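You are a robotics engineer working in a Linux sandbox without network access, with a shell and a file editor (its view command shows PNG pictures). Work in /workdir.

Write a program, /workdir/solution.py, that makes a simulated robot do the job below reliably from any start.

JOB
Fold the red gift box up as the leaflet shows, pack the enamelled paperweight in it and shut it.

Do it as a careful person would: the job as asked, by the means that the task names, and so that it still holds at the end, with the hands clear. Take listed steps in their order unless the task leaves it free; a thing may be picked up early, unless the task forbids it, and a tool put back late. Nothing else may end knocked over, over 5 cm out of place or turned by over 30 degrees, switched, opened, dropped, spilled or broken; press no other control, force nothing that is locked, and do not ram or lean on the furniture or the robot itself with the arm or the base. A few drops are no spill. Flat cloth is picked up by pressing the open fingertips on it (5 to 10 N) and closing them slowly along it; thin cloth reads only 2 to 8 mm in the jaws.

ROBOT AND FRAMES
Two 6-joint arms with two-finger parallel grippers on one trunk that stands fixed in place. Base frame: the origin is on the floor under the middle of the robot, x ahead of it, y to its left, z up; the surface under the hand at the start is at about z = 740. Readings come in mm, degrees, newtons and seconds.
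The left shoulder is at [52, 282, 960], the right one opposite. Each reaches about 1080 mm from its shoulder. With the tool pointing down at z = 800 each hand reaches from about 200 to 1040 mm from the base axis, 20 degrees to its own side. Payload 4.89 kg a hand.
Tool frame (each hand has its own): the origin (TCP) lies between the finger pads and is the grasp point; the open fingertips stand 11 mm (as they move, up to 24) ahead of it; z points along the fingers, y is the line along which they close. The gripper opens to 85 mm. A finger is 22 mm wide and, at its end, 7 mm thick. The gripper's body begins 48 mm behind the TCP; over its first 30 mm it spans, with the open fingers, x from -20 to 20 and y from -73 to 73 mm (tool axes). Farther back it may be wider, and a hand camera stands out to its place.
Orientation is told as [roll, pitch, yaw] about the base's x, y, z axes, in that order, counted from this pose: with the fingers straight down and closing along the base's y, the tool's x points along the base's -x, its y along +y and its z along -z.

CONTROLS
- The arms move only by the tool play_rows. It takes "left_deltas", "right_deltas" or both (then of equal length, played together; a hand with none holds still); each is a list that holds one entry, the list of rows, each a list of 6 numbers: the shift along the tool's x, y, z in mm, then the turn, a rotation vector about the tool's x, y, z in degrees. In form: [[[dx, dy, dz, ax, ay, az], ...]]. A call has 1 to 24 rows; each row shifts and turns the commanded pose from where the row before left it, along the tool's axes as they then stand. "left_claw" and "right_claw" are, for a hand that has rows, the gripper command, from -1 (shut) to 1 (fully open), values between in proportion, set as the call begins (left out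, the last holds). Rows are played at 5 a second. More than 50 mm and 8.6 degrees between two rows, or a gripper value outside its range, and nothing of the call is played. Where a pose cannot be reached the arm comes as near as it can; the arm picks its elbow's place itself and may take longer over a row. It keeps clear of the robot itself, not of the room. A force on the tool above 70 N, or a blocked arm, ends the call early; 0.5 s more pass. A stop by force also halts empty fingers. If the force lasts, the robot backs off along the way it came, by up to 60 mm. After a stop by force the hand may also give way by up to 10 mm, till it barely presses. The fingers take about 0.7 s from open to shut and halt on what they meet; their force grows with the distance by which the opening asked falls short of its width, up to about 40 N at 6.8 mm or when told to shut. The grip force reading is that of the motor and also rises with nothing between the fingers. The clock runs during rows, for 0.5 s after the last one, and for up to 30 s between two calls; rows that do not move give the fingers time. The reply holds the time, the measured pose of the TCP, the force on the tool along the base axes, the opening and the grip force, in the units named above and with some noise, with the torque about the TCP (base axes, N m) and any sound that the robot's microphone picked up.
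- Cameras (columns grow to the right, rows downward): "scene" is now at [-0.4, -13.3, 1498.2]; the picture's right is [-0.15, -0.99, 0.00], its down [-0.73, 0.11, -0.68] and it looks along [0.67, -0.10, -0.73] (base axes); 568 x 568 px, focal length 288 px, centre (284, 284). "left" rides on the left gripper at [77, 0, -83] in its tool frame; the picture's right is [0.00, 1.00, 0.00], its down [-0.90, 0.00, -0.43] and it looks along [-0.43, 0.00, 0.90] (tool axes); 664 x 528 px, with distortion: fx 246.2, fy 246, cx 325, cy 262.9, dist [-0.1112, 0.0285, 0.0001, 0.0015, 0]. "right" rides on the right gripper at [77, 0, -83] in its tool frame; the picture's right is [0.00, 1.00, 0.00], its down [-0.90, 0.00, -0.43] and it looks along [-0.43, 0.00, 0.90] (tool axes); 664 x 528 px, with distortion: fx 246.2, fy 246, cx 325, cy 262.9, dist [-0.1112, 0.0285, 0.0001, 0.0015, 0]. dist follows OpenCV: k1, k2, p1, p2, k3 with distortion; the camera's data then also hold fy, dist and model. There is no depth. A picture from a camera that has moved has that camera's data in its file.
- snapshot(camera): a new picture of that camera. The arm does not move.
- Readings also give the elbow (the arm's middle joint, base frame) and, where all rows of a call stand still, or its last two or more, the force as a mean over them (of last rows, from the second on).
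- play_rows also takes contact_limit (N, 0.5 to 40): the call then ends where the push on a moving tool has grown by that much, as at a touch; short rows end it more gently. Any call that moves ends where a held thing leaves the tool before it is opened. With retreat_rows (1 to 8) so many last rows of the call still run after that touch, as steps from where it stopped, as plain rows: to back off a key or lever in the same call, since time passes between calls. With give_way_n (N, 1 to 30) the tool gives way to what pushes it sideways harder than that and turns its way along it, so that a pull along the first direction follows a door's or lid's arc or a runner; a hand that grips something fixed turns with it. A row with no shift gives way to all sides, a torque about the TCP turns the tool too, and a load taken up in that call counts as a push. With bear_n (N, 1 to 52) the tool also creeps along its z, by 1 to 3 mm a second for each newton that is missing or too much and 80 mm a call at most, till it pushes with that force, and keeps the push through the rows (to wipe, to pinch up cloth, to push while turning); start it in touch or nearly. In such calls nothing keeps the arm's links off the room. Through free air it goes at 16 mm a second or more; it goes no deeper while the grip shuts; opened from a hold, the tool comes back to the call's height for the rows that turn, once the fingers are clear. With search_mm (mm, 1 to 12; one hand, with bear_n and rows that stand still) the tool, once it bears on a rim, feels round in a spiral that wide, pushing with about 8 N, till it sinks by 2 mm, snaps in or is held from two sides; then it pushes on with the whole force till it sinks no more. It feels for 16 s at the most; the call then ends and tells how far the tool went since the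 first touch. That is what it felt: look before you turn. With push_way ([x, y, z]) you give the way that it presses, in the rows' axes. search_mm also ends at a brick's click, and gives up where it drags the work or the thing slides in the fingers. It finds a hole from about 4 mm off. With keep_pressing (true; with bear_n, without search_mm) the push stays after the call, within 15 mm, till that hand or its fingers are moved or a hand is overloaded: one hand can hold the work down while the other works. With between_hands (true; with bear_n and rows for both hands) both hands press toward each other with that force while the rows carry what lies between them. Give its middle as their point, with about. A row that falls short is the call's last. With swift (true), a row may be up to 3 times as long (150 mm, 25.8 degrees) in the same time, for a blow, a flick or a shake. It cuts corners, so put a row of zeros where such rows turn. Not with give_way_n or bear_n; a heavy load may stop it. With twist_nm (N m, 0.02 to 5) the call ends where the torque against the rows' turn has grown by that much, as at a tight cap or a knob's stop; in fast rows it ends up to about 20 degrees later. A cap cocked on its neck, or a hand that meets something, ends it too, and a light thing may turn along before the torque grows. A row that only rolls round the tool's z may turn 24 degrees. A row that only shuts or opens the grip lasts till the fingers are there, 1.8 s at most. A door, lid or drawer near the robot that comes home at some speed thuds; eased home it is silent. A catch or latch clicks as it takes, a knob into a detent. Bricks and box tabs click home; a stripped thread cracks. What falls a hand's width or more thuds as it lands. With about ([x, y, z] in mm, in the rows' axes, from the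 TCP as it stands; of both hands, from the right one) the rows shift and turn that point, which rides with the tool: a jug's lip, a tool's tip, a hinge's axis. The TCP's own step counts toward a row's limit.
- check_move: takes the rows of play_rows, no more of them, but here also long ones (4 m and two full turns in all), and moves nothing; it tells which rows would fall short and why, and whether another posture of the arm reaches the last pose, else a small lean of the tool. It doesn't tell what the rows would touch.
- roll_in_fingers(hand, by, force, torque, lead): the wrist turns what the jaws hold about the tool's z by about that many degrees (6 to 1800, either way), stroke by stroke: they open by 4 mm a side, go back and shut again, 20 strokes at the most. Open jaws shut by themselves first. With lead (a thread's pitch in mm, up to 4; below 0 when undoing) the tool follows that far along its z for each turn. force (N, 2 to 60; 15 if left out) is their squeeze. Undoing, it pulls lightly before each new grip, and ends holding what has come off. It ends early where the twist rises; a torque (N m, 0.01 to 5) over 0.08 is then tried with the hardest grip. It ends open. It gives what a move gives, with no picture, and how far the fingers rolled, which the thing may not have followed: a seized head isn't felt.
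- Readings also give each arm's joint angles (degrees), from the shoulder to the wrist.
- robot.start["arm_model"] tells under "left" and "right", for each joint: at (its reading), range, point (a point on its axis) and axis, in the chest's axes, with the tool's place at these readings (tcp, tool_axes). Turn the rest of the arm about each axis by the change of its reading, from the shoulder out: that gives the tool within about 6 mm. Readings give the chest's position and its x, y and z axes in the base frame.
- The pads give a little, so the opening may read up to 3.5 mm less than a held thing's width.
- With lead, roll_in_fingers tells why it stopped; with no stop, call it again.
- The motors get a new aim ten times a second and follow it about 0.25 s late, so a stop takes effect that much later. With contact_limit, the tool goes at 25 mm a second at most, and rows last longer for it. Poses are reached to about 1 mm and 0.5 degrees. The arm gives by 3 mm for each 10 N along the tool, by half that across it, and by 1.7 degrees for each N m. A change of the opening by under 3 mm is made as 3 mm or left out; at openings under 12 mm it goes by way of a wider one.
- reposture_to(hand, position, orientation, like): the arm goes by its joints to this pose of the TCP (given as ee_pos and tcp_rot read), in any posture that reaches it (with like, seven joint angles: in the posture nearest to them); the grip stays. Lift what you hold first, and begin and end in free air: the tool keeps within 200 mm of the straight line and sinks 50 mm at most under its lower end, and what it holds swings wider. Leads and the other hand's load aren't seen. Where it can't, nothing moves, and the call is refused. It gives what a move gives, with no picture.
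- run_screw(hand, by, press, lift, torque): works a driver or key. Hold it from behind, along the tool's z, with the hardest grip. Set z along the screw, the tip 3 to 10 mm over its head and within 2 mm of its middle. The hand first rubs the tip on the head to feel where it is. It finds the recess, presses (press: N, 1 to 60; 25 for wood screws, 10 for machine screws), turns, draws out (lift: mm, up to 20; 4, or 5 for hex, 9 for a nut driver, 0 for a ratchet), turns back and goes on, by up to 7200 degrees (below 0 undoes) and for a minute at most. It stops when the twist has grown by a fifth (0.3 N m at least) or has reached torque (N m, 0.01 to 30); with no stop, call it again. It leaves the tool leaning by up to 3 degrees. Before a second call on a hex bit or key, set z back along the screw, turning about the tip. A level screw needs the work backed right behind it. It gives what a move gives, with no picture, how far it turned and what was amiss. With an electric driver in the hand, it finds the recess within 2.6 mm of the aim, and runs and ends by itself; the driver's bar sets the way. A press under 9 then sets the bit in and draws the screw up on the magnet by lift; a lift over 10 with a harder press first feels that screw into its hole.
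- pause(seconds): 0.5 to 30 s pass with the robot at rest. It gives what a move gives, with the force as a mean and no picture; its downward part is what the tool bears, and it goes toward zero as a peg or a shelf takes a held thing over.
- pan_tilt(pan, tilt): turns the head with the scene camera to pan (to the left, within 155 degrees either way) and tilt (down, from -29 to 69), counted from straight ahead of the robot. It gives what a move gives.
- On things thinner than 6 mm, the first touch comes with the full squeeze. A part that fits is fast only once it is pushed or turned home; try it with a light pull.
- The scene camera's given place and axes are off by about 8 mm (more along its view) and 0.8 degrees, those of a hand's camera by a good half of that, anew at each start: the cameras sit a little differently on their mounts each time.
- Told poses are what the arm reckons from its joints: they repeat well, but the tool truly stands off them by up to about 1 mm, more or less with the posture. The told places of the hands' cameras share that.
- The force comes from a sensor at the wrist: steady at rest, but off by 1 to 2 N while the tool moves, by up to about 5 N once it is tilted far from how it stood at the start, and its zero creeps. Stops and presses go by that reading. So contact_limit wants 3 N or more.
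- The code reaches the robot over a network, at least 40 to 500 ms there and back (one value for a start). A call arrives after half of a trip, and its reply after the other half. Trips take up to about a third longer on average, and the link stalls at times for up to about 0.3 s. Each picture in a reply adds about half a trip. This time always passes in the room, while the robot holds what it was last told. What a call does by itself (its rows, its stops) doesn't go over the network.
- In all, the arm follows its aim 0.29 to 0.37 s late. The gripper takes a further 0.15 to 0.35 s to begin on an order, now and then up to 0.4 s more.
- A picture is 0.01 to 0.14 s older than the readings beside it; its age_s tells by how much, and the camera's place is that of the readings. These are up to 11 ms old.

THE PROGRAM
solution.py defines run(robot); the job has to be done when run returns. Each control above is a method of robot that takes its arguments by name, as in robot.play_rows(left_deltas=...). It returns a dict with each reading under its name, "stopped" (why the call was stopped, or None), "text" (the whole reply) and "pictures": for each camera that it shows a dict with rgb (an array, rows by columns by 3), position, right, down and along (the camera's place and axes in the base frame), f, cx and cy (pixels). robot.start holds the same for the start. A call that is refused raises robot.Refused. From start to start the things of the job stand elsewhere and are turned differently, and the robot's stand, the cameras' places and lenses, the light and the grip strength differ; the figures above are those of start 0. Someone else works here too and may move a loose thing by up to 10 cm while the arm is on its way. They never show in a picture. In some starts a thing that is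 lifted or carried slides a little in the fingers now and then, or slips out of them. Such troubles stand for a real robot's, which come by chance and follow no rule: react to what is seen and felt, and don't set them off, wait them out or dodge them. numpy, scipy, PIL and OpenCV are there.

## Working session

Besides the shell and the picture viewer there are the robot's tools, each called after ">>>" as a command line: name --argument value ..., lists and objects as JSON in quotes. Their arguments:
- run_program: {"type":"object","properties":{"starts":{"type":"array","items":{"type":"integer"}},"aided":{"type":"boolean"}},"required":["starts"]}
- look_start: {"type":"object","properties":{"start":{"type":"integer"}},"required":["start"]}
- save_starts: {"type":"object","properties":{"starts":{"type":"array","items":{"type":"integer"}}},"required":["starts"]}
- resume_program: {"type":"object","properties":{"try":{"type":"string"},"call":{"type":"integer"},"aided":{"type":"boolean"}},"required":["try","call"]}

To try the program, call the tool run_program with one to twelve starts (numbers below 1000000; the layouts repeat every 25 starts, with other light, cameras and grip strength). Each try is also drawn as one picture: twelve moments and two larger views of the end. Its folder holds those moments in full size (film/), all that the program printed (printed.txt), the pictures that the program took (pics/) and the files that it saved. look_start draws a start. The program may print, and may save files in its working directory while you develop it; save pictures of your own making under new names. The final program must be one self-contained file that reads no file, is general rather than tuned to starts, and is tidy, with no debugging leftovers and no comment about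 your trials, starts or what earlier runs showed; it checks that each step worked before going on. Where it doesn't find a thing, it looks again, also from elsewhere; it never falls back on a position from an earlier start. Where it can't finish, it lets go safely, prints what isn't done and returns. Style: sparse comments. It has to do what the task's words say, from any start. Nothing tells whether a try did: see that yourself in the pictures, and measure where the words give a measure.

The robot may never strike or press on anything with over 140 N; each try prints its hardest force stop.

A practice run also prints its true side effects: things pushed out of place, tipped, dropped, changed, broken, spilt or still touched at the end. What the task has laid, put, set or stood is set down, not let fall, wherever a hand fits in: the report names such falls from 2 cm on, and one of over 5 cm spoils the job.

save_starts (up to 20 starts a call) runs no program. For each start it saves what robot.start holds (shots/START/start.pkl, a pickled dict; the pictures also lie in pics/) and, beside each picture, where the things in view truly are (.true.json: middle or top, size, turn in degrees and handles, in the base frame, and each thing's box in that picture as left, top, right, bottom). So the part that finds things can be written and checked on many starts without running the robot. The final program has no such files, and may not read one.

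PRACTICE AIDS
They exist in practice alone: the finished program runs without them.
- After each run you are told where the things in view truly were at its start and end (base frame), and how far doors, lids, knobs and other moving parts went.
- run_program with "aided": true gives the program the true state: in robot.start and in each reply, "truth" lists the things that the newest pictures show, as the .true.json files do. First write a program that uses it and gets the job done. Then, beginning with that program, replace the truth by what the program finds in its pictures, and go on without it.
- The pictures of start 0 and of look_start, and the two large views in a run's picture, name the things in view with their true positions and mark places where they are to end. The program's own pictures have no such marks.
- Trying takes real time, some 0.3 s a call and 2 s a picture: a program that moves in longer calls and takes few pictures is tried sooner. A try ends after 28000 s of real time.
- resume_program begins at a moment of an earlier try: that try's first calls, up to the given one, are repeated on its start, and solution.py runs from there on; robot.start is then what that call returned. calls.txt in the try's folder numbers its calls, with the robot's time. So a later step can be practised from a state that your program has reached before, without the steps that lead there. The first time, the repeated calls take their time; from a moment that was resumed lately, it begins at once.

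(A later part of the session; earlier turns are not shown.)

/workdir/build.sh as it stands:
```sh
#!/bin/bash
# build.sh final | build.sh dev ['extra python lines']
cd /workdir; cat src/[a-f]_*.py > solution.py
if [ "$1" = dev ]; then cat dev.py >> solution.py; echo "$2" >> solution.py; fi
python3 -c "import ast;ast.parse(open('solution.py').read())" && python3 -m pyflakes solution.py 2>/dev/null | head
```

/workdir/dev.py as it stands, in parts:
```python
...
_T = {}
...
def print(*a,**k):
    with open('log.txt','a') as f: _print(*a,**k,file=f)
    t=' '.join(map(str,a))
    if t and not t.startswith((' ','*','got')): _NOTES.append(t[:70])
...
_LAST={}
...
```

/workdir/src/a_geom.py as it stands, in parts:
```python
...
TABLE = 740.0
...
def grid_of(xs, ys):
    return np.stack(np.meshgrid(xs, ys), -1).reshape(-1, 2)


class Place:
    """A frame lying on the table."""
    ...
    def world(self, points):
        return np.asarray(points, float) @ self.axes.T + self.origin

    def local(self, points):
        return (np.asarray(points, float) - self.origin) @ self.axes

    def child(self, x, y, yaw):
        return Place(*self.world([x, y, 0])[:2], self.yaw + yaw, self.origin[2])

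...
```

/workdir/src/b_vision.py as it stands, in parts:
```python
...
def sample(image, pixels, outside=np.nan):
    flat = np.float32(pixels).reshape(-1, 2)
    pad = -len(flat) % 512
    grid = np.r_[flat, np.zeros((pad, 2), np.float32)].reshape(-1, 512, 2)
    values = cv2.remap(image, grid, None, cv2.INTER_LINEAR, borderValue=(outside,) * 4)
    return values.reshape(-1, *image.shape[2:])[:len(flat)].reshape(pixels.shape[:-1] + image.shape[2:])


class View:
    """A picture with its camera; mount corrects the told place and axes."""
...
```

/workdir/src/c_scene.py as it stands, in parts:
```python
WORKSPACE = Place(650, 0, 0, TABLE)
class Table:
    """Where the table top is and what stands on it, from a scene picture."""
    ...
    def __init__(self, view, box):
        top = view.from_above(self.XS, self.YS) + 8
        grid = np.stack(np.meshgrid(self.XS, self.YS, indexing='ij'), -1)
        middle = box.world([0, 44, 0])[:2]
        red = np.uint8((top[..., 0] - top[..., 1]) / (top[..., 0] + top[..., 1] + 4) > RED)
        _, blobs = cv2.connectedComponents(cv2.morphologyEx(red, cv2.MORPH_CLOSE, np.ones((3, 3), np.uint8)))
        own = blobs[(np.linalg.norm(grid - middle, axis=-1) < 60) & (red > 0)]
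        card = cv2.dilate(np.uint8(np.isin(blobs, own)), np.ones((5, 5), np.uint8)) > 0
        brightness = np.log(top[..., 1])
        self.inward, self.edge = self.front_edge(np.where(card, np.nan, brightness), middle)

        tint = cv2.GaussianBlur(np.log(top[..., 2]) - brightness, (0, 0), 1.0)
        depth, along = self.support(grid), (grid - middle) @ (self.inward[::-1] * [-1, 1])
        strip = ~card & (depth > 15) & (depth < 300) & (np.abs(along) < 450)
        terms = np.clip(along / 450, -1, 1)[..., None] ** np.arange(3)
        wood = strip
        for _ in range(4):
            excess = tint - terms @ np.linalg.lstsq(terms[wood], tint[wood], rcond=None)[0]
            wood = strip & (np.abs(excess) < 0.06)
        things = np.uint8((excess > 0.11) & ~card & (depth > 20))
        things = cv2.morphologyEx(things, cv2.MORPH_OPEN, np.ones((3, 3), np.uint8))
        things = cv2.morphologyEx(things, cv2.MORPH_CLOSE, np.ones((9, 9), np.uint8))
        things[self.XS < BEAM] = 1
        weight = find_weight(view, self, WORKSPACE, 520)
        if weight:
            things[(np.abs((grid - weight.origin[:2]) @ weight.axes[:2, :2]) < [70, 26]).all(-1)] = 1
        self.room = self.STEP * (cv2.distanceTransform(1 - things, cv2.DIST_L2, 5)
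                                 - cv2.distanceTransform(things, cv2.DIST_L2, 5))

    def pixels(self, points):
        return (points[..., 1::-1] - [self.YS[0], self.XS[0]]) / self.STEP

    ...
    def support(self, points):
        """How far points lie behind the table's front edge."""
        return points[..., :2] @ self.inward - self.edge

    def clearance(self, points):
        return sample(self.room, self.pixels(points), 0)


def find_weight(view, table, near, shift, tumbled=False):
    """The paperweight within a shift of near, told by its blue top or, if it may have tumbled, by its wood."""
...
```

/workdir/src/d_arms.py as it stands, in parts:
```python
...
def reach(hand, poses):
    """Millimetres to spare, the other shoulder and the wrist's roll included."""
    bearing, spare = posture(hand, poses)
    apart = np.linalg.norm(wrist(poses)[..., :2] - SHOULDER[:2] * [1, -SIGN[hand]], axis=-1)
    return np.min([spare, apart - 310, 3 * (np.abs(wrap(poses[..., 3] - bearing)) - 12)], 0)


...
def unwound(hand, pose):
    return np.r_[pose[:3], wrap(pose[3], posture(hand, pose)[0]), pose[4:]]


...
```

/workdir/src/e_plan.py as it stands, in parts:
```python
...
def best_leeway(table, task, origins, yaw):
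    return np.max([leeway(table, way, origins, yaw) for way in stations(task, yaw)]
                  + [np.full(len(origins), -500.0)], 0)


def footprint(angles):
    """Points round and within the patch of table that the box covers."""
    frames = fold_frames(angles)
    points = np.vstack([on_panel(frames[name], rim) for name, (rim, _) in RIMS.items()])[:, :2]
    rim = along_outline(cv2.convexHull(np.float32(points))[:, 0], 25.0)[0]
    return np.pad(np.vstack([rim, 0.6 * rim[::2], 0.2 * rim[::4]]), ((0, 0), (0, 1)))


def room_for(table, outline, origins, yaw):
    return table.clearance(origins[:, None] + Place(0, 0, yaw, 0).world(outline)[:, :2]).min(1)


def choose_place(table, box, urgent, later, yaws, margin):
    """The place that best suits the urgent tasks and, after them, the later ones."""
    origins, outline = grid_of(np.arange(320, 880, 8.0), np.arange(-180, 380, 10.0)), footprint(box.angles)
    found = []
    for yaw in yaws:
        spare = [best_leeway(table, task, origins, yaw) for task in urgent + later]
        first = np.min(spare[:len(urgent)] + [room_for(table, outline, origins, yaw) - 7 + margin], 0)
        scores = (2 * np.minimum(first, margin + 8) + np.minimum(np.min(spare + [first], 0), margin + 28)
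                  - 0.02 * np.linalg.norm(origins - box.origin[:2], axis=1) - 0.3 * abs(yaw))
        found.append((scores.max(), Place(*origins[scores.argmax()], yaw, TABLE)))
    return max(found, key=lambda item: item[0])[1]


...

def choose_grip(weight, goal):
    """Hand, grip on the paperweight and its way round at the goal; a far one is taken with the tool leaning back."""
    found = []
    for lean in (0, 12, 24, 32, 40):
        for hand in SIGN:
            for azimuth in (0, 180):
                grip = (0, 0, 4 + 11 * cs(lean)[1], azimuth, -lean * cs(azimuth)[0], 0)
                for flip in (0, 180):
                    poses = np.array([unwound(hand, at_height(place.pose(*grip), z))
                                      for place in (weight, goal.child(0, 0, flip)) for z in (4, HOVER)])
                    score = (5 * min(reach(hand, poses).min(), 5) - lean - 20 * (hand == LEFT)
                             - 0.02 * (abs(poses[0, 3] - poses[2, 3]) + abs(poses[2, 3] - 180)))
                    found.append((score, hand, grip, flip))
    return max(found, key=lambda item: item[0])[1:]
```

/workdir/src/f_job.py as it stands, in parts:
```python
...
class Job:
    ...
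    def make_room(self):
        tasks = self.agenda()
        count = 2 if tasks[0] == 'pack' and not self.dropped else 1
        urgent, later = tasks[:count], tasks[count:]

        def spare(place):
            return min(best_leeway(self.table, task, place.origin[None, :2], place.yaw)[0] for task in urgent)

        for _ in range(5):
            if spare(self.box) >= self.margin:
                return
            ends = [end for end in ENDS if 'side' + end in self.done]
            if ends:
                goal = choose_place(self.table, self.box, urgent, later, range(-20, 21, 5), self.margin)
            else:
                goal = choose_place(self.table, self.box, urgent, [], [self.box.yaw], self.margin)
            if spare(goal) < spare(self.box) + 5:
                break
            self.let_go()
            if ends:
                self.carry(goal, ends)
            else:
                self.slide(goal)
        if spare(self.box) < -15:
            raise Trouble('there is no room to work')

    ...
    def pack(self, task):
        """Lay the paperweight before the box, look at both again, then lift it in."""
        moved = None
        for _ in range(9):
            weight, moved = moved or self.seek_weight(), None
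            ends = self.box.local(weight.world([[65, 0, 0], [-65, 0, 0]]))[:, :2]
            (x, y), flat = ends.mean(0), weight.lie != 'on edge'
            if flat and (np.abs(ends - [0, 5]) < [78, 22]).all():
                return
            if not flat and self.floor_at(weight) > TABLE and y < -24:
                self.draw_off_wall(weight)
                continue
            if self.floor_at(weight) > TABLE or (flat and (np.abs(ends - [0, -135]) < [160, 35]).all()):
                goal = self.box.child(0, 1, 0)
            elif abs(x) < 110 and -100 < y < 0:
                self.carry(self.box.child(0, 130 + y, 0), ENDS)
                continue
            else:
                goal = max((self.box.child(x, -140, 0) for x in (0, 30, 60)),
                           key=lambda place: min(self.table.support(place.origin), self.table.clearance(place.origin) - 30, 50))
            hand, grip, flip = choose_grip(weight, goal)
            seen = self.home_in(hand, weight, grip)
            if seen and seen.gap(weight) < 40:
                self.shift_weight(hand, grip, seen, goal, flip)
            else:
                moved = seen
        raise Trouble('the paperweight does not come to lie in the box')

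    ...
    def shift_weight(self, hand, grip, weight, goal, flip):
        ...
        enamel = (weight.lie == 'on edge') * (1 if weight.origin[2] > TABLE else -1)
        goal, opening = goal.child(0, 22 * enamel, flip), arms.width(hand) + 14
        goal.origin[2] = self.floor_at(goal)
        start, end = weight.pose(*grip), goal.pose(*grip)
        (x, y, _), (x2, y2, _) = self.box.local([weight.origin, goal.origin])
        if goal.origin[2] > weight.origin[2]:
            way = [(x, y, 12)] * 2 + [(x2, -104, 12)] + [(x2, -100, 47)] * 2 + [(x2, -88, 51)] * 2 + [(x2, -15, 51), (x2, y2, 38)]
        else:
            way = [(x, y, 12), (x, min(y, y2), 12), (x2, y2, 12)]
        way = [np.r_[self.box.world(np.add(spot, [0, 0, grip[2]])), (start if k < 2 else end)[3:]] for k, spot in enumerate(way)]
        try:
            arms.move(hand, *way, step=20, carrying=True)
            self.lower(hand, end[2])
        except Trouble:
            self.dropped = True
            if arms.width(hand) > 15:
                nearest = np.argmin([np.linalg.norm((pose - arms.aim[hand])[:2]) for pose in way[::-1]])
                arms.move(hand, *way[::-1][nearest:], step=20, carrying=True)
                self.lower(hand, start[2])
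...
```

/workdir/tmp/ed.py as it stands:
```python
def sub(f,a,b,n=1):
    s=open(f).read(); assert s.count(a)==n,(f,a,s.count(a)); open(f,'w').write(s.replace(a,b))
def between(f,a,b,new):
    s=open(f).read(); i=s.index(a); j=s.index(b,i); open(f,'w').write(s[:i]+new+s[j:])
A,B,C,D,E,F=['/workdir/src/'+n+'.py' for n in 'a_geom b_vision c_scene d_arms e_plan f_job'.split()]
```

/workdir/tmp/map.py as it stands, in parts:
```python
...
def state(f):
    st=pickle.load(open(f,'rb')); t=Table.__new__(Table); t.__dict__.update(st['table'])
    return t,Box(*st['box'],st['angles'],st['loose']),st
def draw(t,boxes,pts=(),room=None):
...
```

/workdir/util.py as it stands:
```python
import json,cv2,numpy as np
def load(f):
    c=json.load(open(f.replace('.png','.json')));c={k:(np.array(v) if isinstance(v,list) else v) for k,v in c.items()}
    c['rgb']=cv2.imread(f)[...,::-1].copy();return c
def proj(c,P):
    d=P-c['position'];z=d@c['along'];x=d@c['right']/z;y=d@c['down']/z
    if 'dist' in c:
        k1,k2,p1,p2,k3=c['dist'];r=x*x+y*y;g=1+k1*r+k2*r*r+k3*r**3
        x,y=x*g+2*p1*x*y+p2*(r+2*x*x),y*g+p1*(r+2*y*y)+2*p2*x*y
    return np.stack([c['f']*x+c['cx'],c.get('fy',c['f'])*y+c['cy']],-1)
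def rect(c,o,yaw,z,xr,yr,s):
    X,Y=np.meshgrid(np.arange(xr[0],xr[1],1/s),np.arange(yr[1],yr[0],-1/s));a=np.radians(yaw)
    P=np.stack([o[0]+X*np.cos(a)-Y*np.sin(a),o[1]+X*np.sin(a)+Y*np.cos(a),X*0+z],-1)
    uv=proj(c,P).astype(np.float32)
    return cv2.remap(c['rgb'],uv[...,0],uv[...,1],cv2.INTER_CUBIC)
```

```bash
cd /workdir && python3 - <<'EOF'
import sys; sys.path.insert(0,'tmp')
from ed import *
sub(C,'''        weight = find_weight(view, self, WORKSPACE, 520)
        if weight:
            things[(np.abs((grid - weight.origin[:2]) @ weight.axes[:2, :2]) < [70, 26]).all(-1)] = 1
        self.room = self.STEP * (cv2.distanceTransform(1 - things, cv2.DIST_L2, 5)
                                 - cv2.distanceTransform(things, cv2.DIST_L2, 5))
''','''        weight = find_weight(view, self, WORKSPACE, 520)
        offsets = np.abs((grid - weight.origin[:2]) @ weight.axes[:2, :2]) if weight else np.full(2, np.inf)
        self.room = self.distances(things | (offsets < [70, 26]).all(-1))
        self.room_for_weight = self.distances(things & (offsets > [95, 48]).any(-1))

    def distances(self, things):
        return self.STEP * (cv2.distanceTransform(1 - things, cv2.DIST_L2, 5) - cv2.distanceTransform(things, cv2.DIST_L2, 5))
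''')
sub(C,'''    def clearance(self, points):
        return sample(self.room, self.pixels(points), 0)
''','''    def clearance(self, points, for_weight=False):
        return sample(self.room_for_weight if for_weight else self.room, self.pixels(points), 0)
''')
sub(E,'''def choose_place(table, box, urgent, later, yaws, margin):
    """The place that best suits the urgent tasks and, after them, the later ones."""
    origins, outline = grid_of(np.arange(320, 880, 8.0), np.arange(-180, 380, 10.0)), footprint(box.angles)
    found = []
    for yaw in yaws:
        spare = [best_leeway(table, task, origins, yaw) for task in urgent + later]
        first = np.min(spare[:len(urgent)] + [room_for(table, outline, origins, yaw) - 7 + margin], 0)
''','''def choose_place(table, box, urgent, later, margin, sliding):
    """The place that best suits the urgent tasks and, after them, the later ones; sliding goes straight there."""
    origins, outline = grid_of(np.arange(320, 880, 8.0), np.arange(-180, 380, 10.0)), footprint(box.angles)
    stages = np.linspace(origins, box.origin[:2], 4 if sliding else 1, endpoint=False)
    found = []
    for yaw in [box.yaw] if sliding else range(-20, 21, 5):
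        spare = [best_leeway(table, task, origins, yaw) for task in urgent + later]
        first = np.min(spare[:len(urgent)] + [room_for(table, outline, stage, yaw) - 7 + margin for stage in stages], 0)
''')
sub(F,'''            if ends:
                goal = choose_place(self.table, self.box, urgent, later, range(-20, 21, 5), self.margin)
            else:
                goal = choose_place(self.table, self.box, urgent, [], [self.box.yaw], self.margin)
''','''            goal = choose_place(self.table, self.box, urgent, later if ends else [], self.margin, sliding=not ends)
''')
sub(E,'''def choose_grip(weight, goal):''','''def plan_shift(table, box, hand, start, end):
    """A pose by way of which the paperweight keeps clear of the box, of other things and of the table's edge."""
    start, end = unwound(hand, start), unwound(hand, end)
    offsets = grid_of(np.arange(-300, 301, 12.0), np.arange(-300, 301, 12.0))
    vias, cost = start + np.pad(offsets, ((0, 0), (0, 4))), 0.05 * np.linalg.norm(offsets, axis=1)
    for pose in (start, end):
        poses = np.linspace(vias, pose, 12)
        beside = np.maximum(np.abs(box.local(poses[..., :3])[..., :2] - [0, 100]) - [95, 158], 0)
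        spare = [table.clearance(poses, for_weight=True) - 100, np.linalg.norm(beside, axis=-1) - 75,
                 table.support(poses) - 60, 3 * (reach(hand, poses) - 5)]
        trouble = (np.minimum(spare, 0) ** 2).sum(0) / 100
        cost += np.linalg.norm((vias - pose)[:, :2], axis=1) * (1 + trouble.mean(0)) + 20 * trouble[0]
    return vias[cost.argmin()]


def choose_grip(weight, goal):''')
sub(F,'''        else:
            way = [(x, y, 12), (x, min(y, y2), 12), (x2, y2, 12)]
''','''        elif goal.origin[2] > TABLE:
            way = [(x, y, 12), (x, min(y, y2), 12), (x2, y2, 12)]
        else:
            via = self.box.local(plan_shift(self.table, self.box, hand, start, end)[:3])
            way = [(x, y, 12), (*via[:2], 12), (x2, y2, 12)]
''')
sub(F,'''                goal = max((self.box.child(x, -140, 0) for x in (0, 30, 60)),
                           key=lambda place: min(self.table.support(place.origin), self.table.clearance(place.origin) - 30, 50))
''','''                goal = max((self.box.child(x, -140, 0) for x in (0, 30, -30, 60)), key=lambda place: min(
                    self.table.support(place.origin), self.table.clearance(place.origin, for_weight=True) - 35, 50))
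''')
EOF
grep -n "def sample" -A14 src/b_vision.py; ./build.sh final
cat > tmp/m3.py <<'EOF'
import sys; sys.path.insert(0,'tmp')
from map import *
from util import load
import time
t,b,st=state(glob.glob('runs/094_start117/state_side-*')[0])
g=choose_place(t,b,['side-'],[],2,True); print(g.origin)
t,b,st=state(glob.glob('runs/093_start112/state_pack_85*')[0])
v=View('scene',load('runs/093_start112/pics/525_scene.png'),st['mounts']['scene'])
t=Table(v,b); w=find_weight(v,t,WORKSPACE,520); goal=b.child(0,-140,0)
hand,grip,flip=choose_grip(w,goal); goal=goal.child(0,0,flip)
t0=time.time(); via=plan_shift(t,b,hand,w.pose(*grip),goal.pose(*grip)); print(hand,w.origin,via,goal.origin,time.time()-t0)
rect=lambda p:p.world([[65,21,0],[-65,21,0],[-65,-21,0],[65,-21,0],[65,21,0]])
cv2.imwrite('tmp/a.png',draw(t,[(b,(0,0,255))],[([w.origin[:2],via[:2],goal.origin[:2]],(255,0,0)),(rect(w),(0,160,0)),(rect(Place(*via[:2],w.yaw,0)),(0,160,0)),(rect(goal),(0,160,0))],t.room_for_weight))
EOF
python3 tmp/m3.py
```

```text
10:def sample(image, pixels, outside=np.nan):
11-    flat = np.float32(pixels).reshape(-1, 2)
12-    pad = -len(flat) % 512
13-    grid = np.r_[flat, np.zeros((pad, 2), np.float32)].reshape(-1, 512, 2)
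14-    values = cv2.remap(image, grid, None, cv2.INTER_LINEAR, borderValue=(outside,) * 4)
15-    return values.reshape(-1, *image.shape[2:])[:len(flat)].reshape(pixels.shape[:-1] + image.shape[2:])
16-
17-
18-class View:
19-    """A picture with its camera; mount corrects the told place and axes."""
20-
21-    def __init__(self, name, picture, mount):
22-        self.name, self.mount = name, mount
23-        self.rgb = cv2.GaussianBlur(np.float32(picture['rgb']), (0, 0), 0.6)
24-        self.position = np.array(picture['position'], float)
[352.  90. 740.]
right [ 502.8 -194.7  740. ] [ 430.8 -194.7  744.   176.     0.     0. ] [520.5 142.2 740. ] 0.01923060417175293
```

View /workdir/tmp/a.png

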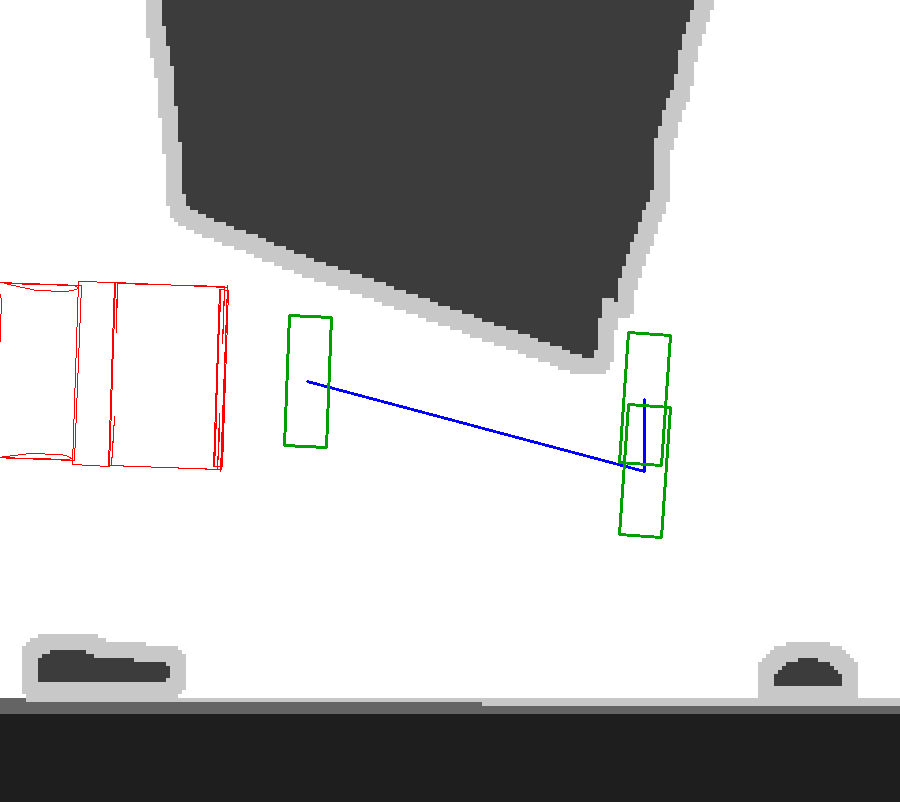

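```bash
cd /workdir && cat >> dev.py <<'EOF'
_ch=_changes
def _changes():
    l=_T.get('box leaflet'); s=''
    if l and (np.linalg.norm(np.subtract(l['centre'],_LAST.get('leaf',0)))>2): _LAST['leaf']=l['centre']; s=f' LEAF{np.round(l["centre"])}{l["yaw"]:.0f}'
    return _ch()+s
EOF
./build.sh dev "RESUME='/workdir/runs/092_start112/state_front_wall_347.pkl'
def init2(self,robot):
    init(self,robot); self.arms.aim={h:self.arms.measured(h) for h in SIGN}; self.pin=None; _J[0]=self; self.margin+=15; self.survey()
Job.__init__=init2"
```

```text
(no output)
```

>>> resume_program --try "091_start112" --call 295 --aided true

```text
start 112: the program ran to its end; ended at 1019 s after 270 calls; force stops 0; side effects: none; picture: runs/095_start112/film.png
truly, at the start (base frame, mm): red gift box middle [392.0, 5.0, 741.0], turned 17.0 degrees; enamelled paperweight middle [424.0, -205.0, 751.0], turned -6.0 degrees; red gift box inside top [392.0, 6.0, 743.0], turned 17.0 degrees; box leaflet middle [702.0, 27.0, 873.0], turned -109.0 degrees; red gift box right back ear middle [477.0, 113.0, 741.0], turned to 0.0 degrees (shut 90.0, open 0.0); red gift box right side middle [500.0, 39.0, 741.0], turned to 0.0 degrees (shut 90.0, open 0.0); red gift box right lid wing middle [444.0, 182.0, 741.0], turned to 0.0 degrees (shut 90.0, open 0.0); red gift box right front ear middle [524.0, -38.0, 741.0], turned to -0.0 degrees (shut 90.0, open 0.0); red gift box inner wall middle [430.0, -117.0, 741.0], turned to -0.0 degrees (shut 90.0, open 0.0); red gift box back wall middle [369.0, 80.0, 741.0], turned to -0.0 degrees (shut 90.0, open 0.0); red gift box wall top middle [423.0, -94.0, 741.0], turned to -0.0 degrees (shut 90.0, open 0.0); red gift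 box lid middle [347.0, 149.0, 741.0], turned to -0.0 degrees (shut 90.0, open 0.0); red gift box front wall middle [416.0, -70.0, 741.0], turned to -0.0 degrees (shut 90.0, open 0.0); red gift box lid flap middle [327.0, 215.0, 741.0], turned to 0.0 degrees (shut 90.0, open 0.0)
truly, at the end (base frame, mm): red gift box middle [527.0, 281.0, 741.0], turned -3.0 degrees; enamelled paperweight middle [527.0, 279.0, 754.0], turned -3.0 degrees; red gift box inside top [527.0, 282.0, 743.0], turned -3.0 degrees; red gift box left back ear middle [463.0, 338.0, 763.0], turned to 89.3 degrees (shut 90.0, open 0.0); red gift box left lid wing middle [441.0, 290.0, 770.0], turned to 93.5 degrees (shut 90.0, open 0.0); red gift box lid middle [527.0, 288.0, 785.0], turned to 92.2 degrees (shut 90.0, open 0.0); red gift box left side middle [436.0, 286.0, 763.0], turned to 90.0 degrees (shut 90.0, open 0.0); red gift box back wall middle [530.0, 338.0, 763.0], turned to 87.0 degrees (shut 90.0, open 0.0); red gift box wall top middle [524.0, 227.0, 785.0], turned to 81.9 degrees (shut 90.0, open 0.0); red gift box left front ear middle [460.0, 231.0, 763.0], turned to 89.5 degrees (shut 90.0, open 0.0); red gift box lid flap middle [524.0, 235.0, 769.0], turned to 87.1 degrees (shut 90.0, open 0.0); red gift box inner wall middle [524.0, 231.0, 764.0], turned to 97.0 degrees (shut 90.0, open 0.0); red gift box right back ear middle [597.0, 330.0, 763.0], turned to 89.3 degrees (shut 90.0, open 0.0); red gift box front wall middle [524.0, 224.0, 763.0], turned to 89.4 degrees (shut 90.0, open 0.0); red gift box right lid wing middle [612.0, 280.0, 770.0], turned to 95.7 degrees (shut 90.0, open 0.0); red gift box right side middle [618.0, 275.0, 763.0], turned to 89.9 degrees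 (shut 90.0, open 0.0)
truly, parts that move: red gift box right back ear turns from 90 (shut) to 0 (open) degrees: 0 at the start, 0 to 99.1 on the way, 89.3 at the end; red gift box right side turns from 90 (shut) to 0 (open) degrees: 0 at the start, 0 to 90.5 on the way, 89.9 at the end; red gift box right lid wing turns from 90 (shut) to 0 (open) degrees: 0 at the start, -0.4 to 165.3 on the way, 95.7 at the end; red gift box right front ear turns from 90 (shut) to 0 (open) degrees: -0 at the start, -0 to 93.2 on the way, 89.5 at the end; red gift box inner wall turns from 90 (shut) to 0 (open) degrees: -0 at the start, -0.8 to 108.9 on the way, 97 at the end; red gift box back wall turns from 90 (shut) to 0 (open) degrees: -0 at the start, -0 to 91 on the way, 87 at the end; red gift box wall top turns from 90 (shut) to 0 (open) degrees: -0 at the start, -0.4 to 98.2 on the way, 81.9 at the end; red gift box lid turns from 90 (shut) to 0 (open) degrees: -0 at the start, -4.3 to 92.2 on the way, 92.2 at the end

fw=89 wt=82 iw=97 bw=87 l=92 fl=87 s+=90 fe+=90 be+=89 w+=96 s-=90 fe-=90 be-=89 w-=94
```

```bash
cd /workdir && grep -a "LEAF\|carry\|^got" runs/095_start112/log.txt | cut -c1-150; ./build.sh final; grep -c "truth\|pickle" solution.py; wc -l solution.py; awk 'length>130' solution.py | wc -l; cp -r src old/src_096
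```

```text
   carry [394.   3.]17 -> [520. 280.]0       @10 l [ 92.4   0.1 130.4] F[-0.5  0.   0.6] w30  LEAF[702.  27. 873.]-109
got [522. 282.]-1
0
1593 solution.py
2
```

View /workdir/runs/095_start112/film.png

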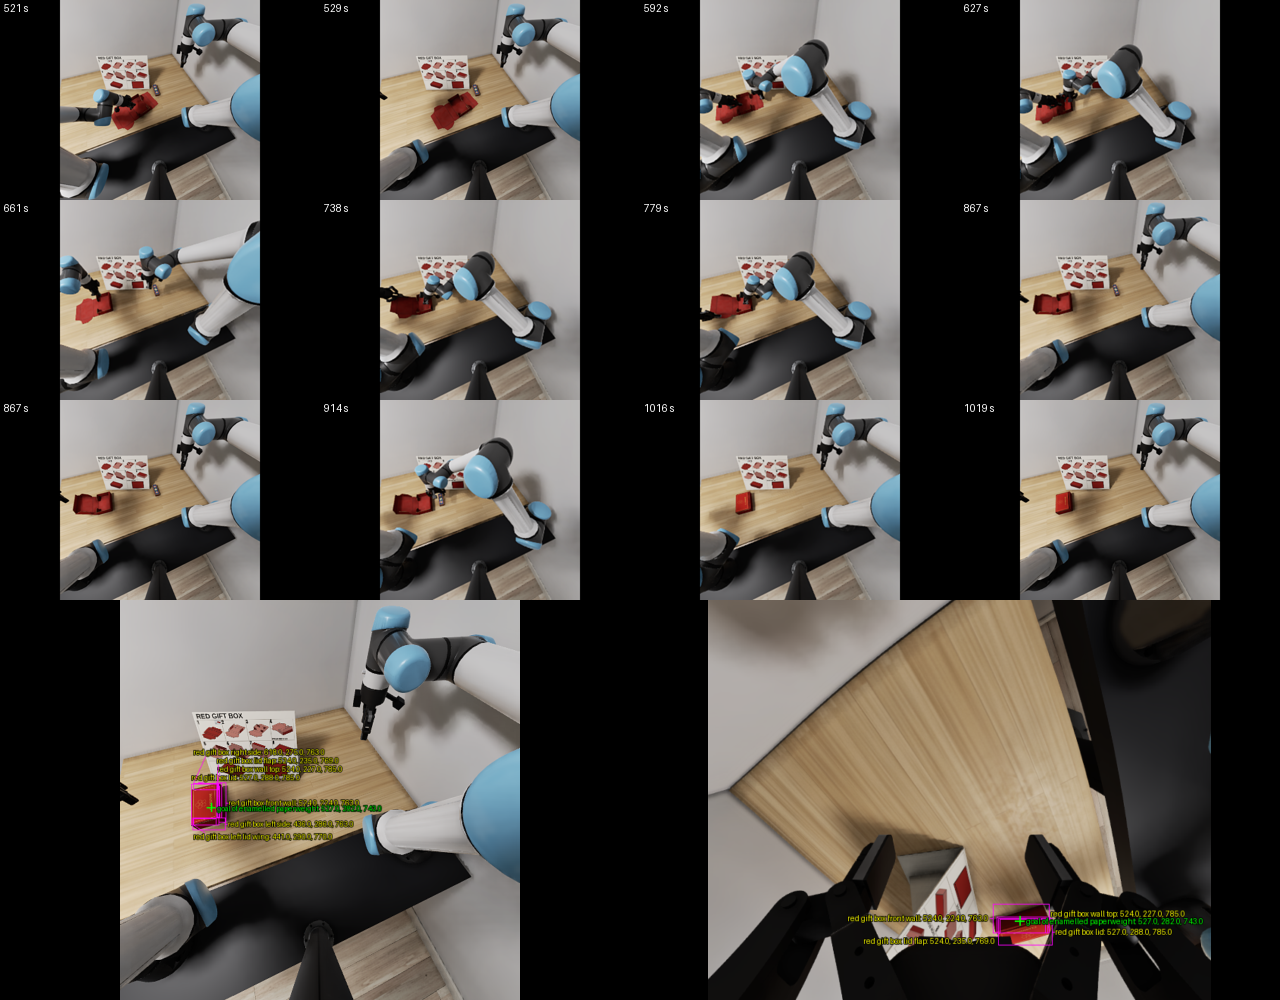

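>>> run_program --starts '[136,137,142,143,134,135,138,139,140,141,144,145]'

```text
start 136: the program ran to its end; ended at 822 s after 441 calls; force stops 0; side effects: none; picture: runs/096_start136/film.png
truly, at the start (base frame, mm): red gift box middle [495.0, 101.0, 741.0], turned -11.0 degrees; enamelled paperweight middle [499.0, -238.0, 751.0], turned 11.0 degrees; red gift box inside top [496.0, 102.0, 743.0], turned -11.0 degrees; red gift box lid middle [523.0, 249.0, 741.0], turned to -0.0 degrees (shut 90.0, open 0.0); red gift box lid flap middle [536.0, 317.0, 741.0], turned to 0.0 degrees (shut 90.0, open 0.0); red gift box back wall middle [510.0, 178.0, 741.0], turned to -0.0 degrees (shut 90.0, open 0.0); red gift box right lid wing middle [624.0, 233.0, 741.0], turned to 0.0 degrees (shut 90.0, open 0.0); red gift box left lid wing middle [423.0, 271.0, 741.0], turned to 0.0 degrees (shut 90.0, open 0.0); red gift box right back ear middle [621.0, 156.0, 741.0], turned to 0.0 degrees (shut 90.0, open 0.0); red gift box left back ear middle [399.0, 198.0, 741.0], turned to 0.0 degrees (shut 90.0, open 0.0); red gift box right side middle [607.0, 80.0, 741.0], turned to 0.0 degrees (shut 90.0, open 0.0); red gift box left side middle [384.0, 122.0, 741.0], turned to 0.0 degrees (shut 90.0, open 0.0); red gift box front wall middle [481.0, 24.0, 741.0], turned to -0.0 degrees (shut 90.0, open 0.0); red gift box right front ear middle [592.0, 1.0, 741.0], turned to -0.0 degrees (shut 90.0, open 0.0); red gift box wall top middle [476.0, -1.0, 741.0], turned to -0.0 degrees (shut 90.0, open 0.0); red gift box left front ear middle [370.0, 43.0, 741.0], turned to -0.0 degrees (shut 90.0, open 0.0)
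truly, at the end (base frame, mm): red gift box middle [499.0, 98.0, 741.0], turned -11.0 degrees; enamelled paperweight middle [498.0, 99.0, 754.0], turned -11.0 degrees; red gift box inside top [499.0, 100.0, 743.0], turned -11.0 degrees; red gift box left back ear middle [443.0, 164.0, 763.0], turned to 89.3 degrees (shut 90.0, open 0.0); red gift box back wall middle [510.0, 155.0, 763.0], turned to 87.0 degrees (shut 90.0, open 0.0); red gift box left lid wing middle [415.0, 119.0, 770.0], turned to 94.1 degrees (shut 90.0, open 0.0); red gift box lid middle [500.0, 105.0, 785.0], turned to 92.2 degrees (shut 90.0, open 0.0); red gift box left side middle [409.0, 116.0, 763.0], turned to 89.6 degrees (shut 90.0, open 0.0); red gift box right back ear middle [575.0, 137.0, 763.0], turned to 89.3 degrees (shut 90.0, open 0.0); red gift box wall top middle [488.0, 45.0, 785.0], turned to 84.2 degrees (shut 90.0, open 0.0); red gift box left front ear middle [425.0, 58.0, 763.0], turned to 89.5 degrees (shut 90.0, open 0.0); red gift box lid flap middle [490.0, 54.0, 769.0], turned to 87.1 degrees (shut 90.0, open 0.0); red gift box right lid wing middle [584.0, 85.0, 770.0], turned to 94.2 degrees (shut 90.0, open 0.0); red gift box inner wall middle [489.0, 49.0, 764.0], turned to 94.8 degrees (shut 90.0, open 0.0); red gift box right side middle [588.0, 80.0, 763.0], turned to 89.6 degrees (shut 90.0, open 0.0); red gift box front wall middle [487.0, 42.0, 763.0], turned to 89.3 degrees (shut 90.0, open 0.0)
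truly, parts that move: red gift box lid turns from 90 (shut) to 0 (open) degrees: -0 at the start, -3.6 to 92.2 on the way, 92.2 at the end; red gift box lid flap turns from 90 (shut) to 0 (open) degrees: 0 at the start, -4.9 to 112 on the way, 87.1 at the end; red gift box back wall turns from 90 (shut) to 0 (open) degrees: -0 at the start, -0.1 to 90.7 on the way, 87 at the end; red gift box right lid wing turns from 90 (shut) to 0 (open) degrees: 0 at the start, -0.5 to 162.1 on the way, 94.2 at the end; red gift box left lid wing turns from 90 (shut) to 0 (open) degrees: 0 at the start, 0 to 161.8 on the way, 94.1 at the end; red gift box right back ear turns from 90 (shut) to 0 (open) degrees: 0 at the start, -27.9 to 156.7 on the way, 89.3 at the end; red gift box left back ear turns from 90 (shut) to 0 (open) degrees: 0 at the start, -35.9 to 156.3 on the way, 89.3 at the end; red gift box right side turns from 90 (shut) to 0 (open) degrees: 0 at the start, 0 to 146.1 on the way, 89.6 at the end

start 137: the program ran to its end; ended at 858 s after 461 calls; force stops 0; side effects: none; picture: runs/096_start137/film.png
truly, at the start (base frame, mm): red gift box middle [392.0, 5.0, 741.0], turned 17.0 degrees; enamelled paperweight middle [424.0, -205.0, 751.0], turned -6.0 degrees; red gift box inside top [392.0, 6.0, 743.0], turned 17.0 degrees; box leaflet middle [702.0, 27.0, 873.0], turned -109.0 degrees; red gift box right back ear middle [477.0, 113.0, 741.0], turned to 0.0 degrees (shut 90.0, open 0.0); red gift box right side middle [500.0, 39.0, 741.0], turned to 0.0 degrees (shut 90.0, open 0.0); red gift box right lid wing middle [444.0, 182.0, 741.0], turned to 0.0 degrees (shut 90.0, open 0.0); red gift box right front ear middle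 [524.0, -38.0, 741.0], turned to -0.0 degrees (shut 90.0, open 0.0); red gift box back wall middle [369.0, 80.0, 741.0], turned to -0.0 degrees (shut 90.0, open 0.0); red gift box lid middle [347.0, 149.0, 741.0], turned to -0.0 degrees (shut 90.0, open 0.0); red gift box inner wall middle [430.0, -117.0, 741.0], turned to -0.0 degrees (shut 90.0, open 0.0); red gift box front wall middle [416.0, -70.0, 741.0], turned to -0.0 degrees (shut 90.0, open 0.0); red gift box wall top middle [423.0, -94.0, 741.0], turned to -0.0 degrees (shut 90.0, open 0.0); red gift box lid flap middle [327.0, 215.0, 741.0], turned to 0.0 degrees (shut 90.0, open 0.0); red gift box left front ear middle [308.0, -105.0, 741.0], turned to -0.0 degrees (shut 90.0, open 0.0); red gift box left back ear middle [261.0, 45.0, 741.0], turned to 0.0 degrees (shut 90.0, open 0.0)
truly, at the end (base frame, mm): red gift box middle [520.0, 185.0, 741.0], turned -4.0 degrees; enamelled paperweight middle [522.0, 187.0, 754.0], turned -3.0 degrees; red gift box inside top [520.0, 187.0, 743.0], turned -4.0 degrees; red gift box left back ear middle [456.0, 243.0, 763.0], turned to 89.3 degrees (shut 90.0, open 0.0); red gift box back wall middle [524.0, 243.0, 763.0], turned to 87.0 degrees (shut 90.0, open 0.0); red gift box left lid wing middle [434.0, 195.0, 769.0], turned to 91.8 degrees (shut 90.0, open 0.0); red gift box lid middle [521.0, 192.0, 784.0], turned to 92.9 degrees (shut 90.0, open 0.0); red gift box left side middle [428.0, 191.0, 763.0], turned to 89.3 degrees (shut 90.0, open 0.0); red gift box right back ear middle [591.0, 234.0, 763.0], turned to 89.3 degrees (shut 90.0, open 0.0); red gift box wall top middle [517.0, 132.0, 785.0], turned to 86.4 degrees (shut 90.0, open 0.0);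 red gift box left front ear middle [452.0, 136.0, 763.0], turned to 89.5 degrees (shut 90.0, open 0.0); red gift box lid flap middle [517.0, 140.0, 767.0], turned to 86.5 degrees (shut 90.0, open 0.0); red gift box inner wall middle [517.0, 135.0, 764.0], turned to 92.6 degrees (shut 90.0, open 0.0); red gift box right lid wing middle [607.0, 184.0, 769.0], turned to 92.1 degrees (shut 90.0, open 0.0); red gift box front wall middle [516.0, 128.0, 763.0], turned to 89.3 degrees (shut 90.0, open 0.0); red gift box right side middle [611.0, 179.0, 763.0], turned to 89.9 degrees (shut 90.0, open 0.0)
truly, parts that move: red gift box right back ear turns from 90 (shut) to 0 (open) degrees: 0 at the start, -27.9 to 158.2 on the way, 89.3 at the end; red gift box right side turns from 90 (shut) to 0 (open) degrees: 0 at the start, 0 to 146.3 on the way, 89.9 at the end; red gift box right lid wing turns from 90 (shut) to 0 (open) degrees: 0 at the start, -0.2 to 159.2 on the way, 92.1 at the end; red gift box right front ear turns from 90 (shut) to 0 (open) degrees: -0 at the start, -27.9 to 159.5 on the way, 89.5 at the end; red gift box back wall turns from 90 (shut) to 0 (open) degrees: -0 at the start, -0.1 to 91.5 on the way, 87 at the end; red gift box lid turns from 90 (shut) to 0 (open) degrees: -0 at the start, -3.2 to 92.9 on the way, 92.9 at the end; red gift box inner wall turns from 90 (shut) to 0 (open) degrees: -0 at the start, -1 to 109.2 on the way, 92.6 at the end; red gift box front wall turns from 90 (shut) to 0 (open) degrees: -0 at the start, -0.4 to 90.7 on the way, 89.3 at the end

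start 142: the program ran to its end; ended at 850 s after 504 calls; force stops 0; side effects: none; picture: runs/096_start142/film.png
truly, at the start (base frame, mm): red gift box middle [361.0, 124.0, 741.0], turned -38.0 degrees; enamelled paperweight middle [399.0, -149.0, 751.0], turned 18.0 degrees; red gift box inside top [362.0, 125.0, 743.0], turned -38.0 degrees; box leaflet middle [703.0, 72.0, 873.0], turned -75.0 degrees; red gift box right front ear middle [399.0, -9.0, 741.0], turned to -0.0 degrees (shut 90.0, open 0.0); red gift box right side middle [449.0, 54.0, 741.0], turned to 0.0 degrees (shut 90.0, open 0.0); red gift box right back ear middle [497.0, 115.0, 741.0], turned to 0.0 degrees (shut 90.0, open 0.0); red gift box lid flap middle [497.0, 296.0, 741.0], turned to 0.0 degrees (shut 90.0, open 0.0); red gift box right lid wing middle [536.0, 181.0, 741.0], turned to 0.0 degrees (shut 90.0, open 0.0); red gift box front wall middle [312.0, 63.0, 741.0], turned to -0.0 degrees (shut 90.0, open 0.0); red gift box wall top middle [297.0, 43.0, 741.0], turned to -0.0 degrees (shut 90.0, open 0.0); red gift box inner wall middle [281.0, 24.0, 741.0], turned to -0.0 degrees (shut 90.0, open 0.0); red gift box lid middle [455.0, 243.0, 741.0], turned to -0.0 degrees (shut 90.0, open 0.0); red gift box back wall middle [409.0, 185.0, 741.0], turned to -0.0 degrees (shut 90.0, open 0.0); red gift box left lid wing middle [376.0, 308.0, 741.0], turned to 0.0 degrees (shut 90.0, open 0.0)
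truly, at the end (base frame, mm): red gift box middle [472.0, 337.0, 741.0], turned -2.0 degrees; enamelled paperweight middle [472.0, 335.0, 754.0], turned -1.0 degrees; red gift box inside top [472.0, 339.0, 743.0], turned -2.0 degrees; red gift box lid middle [472.0, 344.0, 785.0], turned to 92.0 degrees (shut 90.0, open 0.0); red gift box wall top middle [470.0, 283.0, 785.0], turned to 84.7 degrees (shut 90.0, open 0.0); red gift box left lid wing middle [386.0, 345.0, 770.0], turned to 91.6 degrees (shut 90.0, open 0.0); red gift box left back ear middle [407.0, 393.0, 763.0], turned to 89.3 degrees (shut 90.0, open 0.0); red gift box back wall middle [474.0, 395.0, 763.0], turned to 87.0 degrees (shut 90.0, open 0.0); red gift box left side middle [381.0, 340.0, 763.0], turned to 90.0 degrees (shut 90.0, open 0.0); red gift box lid flap middle [471.0, 292.0, 769.0], turned to 87.2 degrees (shut 90.0, open 0.0); red gift box left front ear middle [406.0, 286.0, 763.0], turned to 89.5 degrees (shut 90.0, open 0.0); red gift box inner wall middle [470.0, 287.0, 764.0], turned to 94.3 degrees (shut 90.0, open 0.0); red gift box front wall middle [470.0, 280.0, 763.0], turned to 89.3 degrees (shut 90.0, open 0.0); red gift box right back ear middle [541.0, 388.0, 763.0], turned to 89.3 degrees (shut 90.0, open 0.0); red gift box right lid wing middle [559.0, 338.0, 770.0], turned to 92.7 degrees (shut 90.0, open 0.0); red gift box right side middle [564.0, 334.0, 763.0], turned to 89.8 degrees (shut 90.0, open 0.0)
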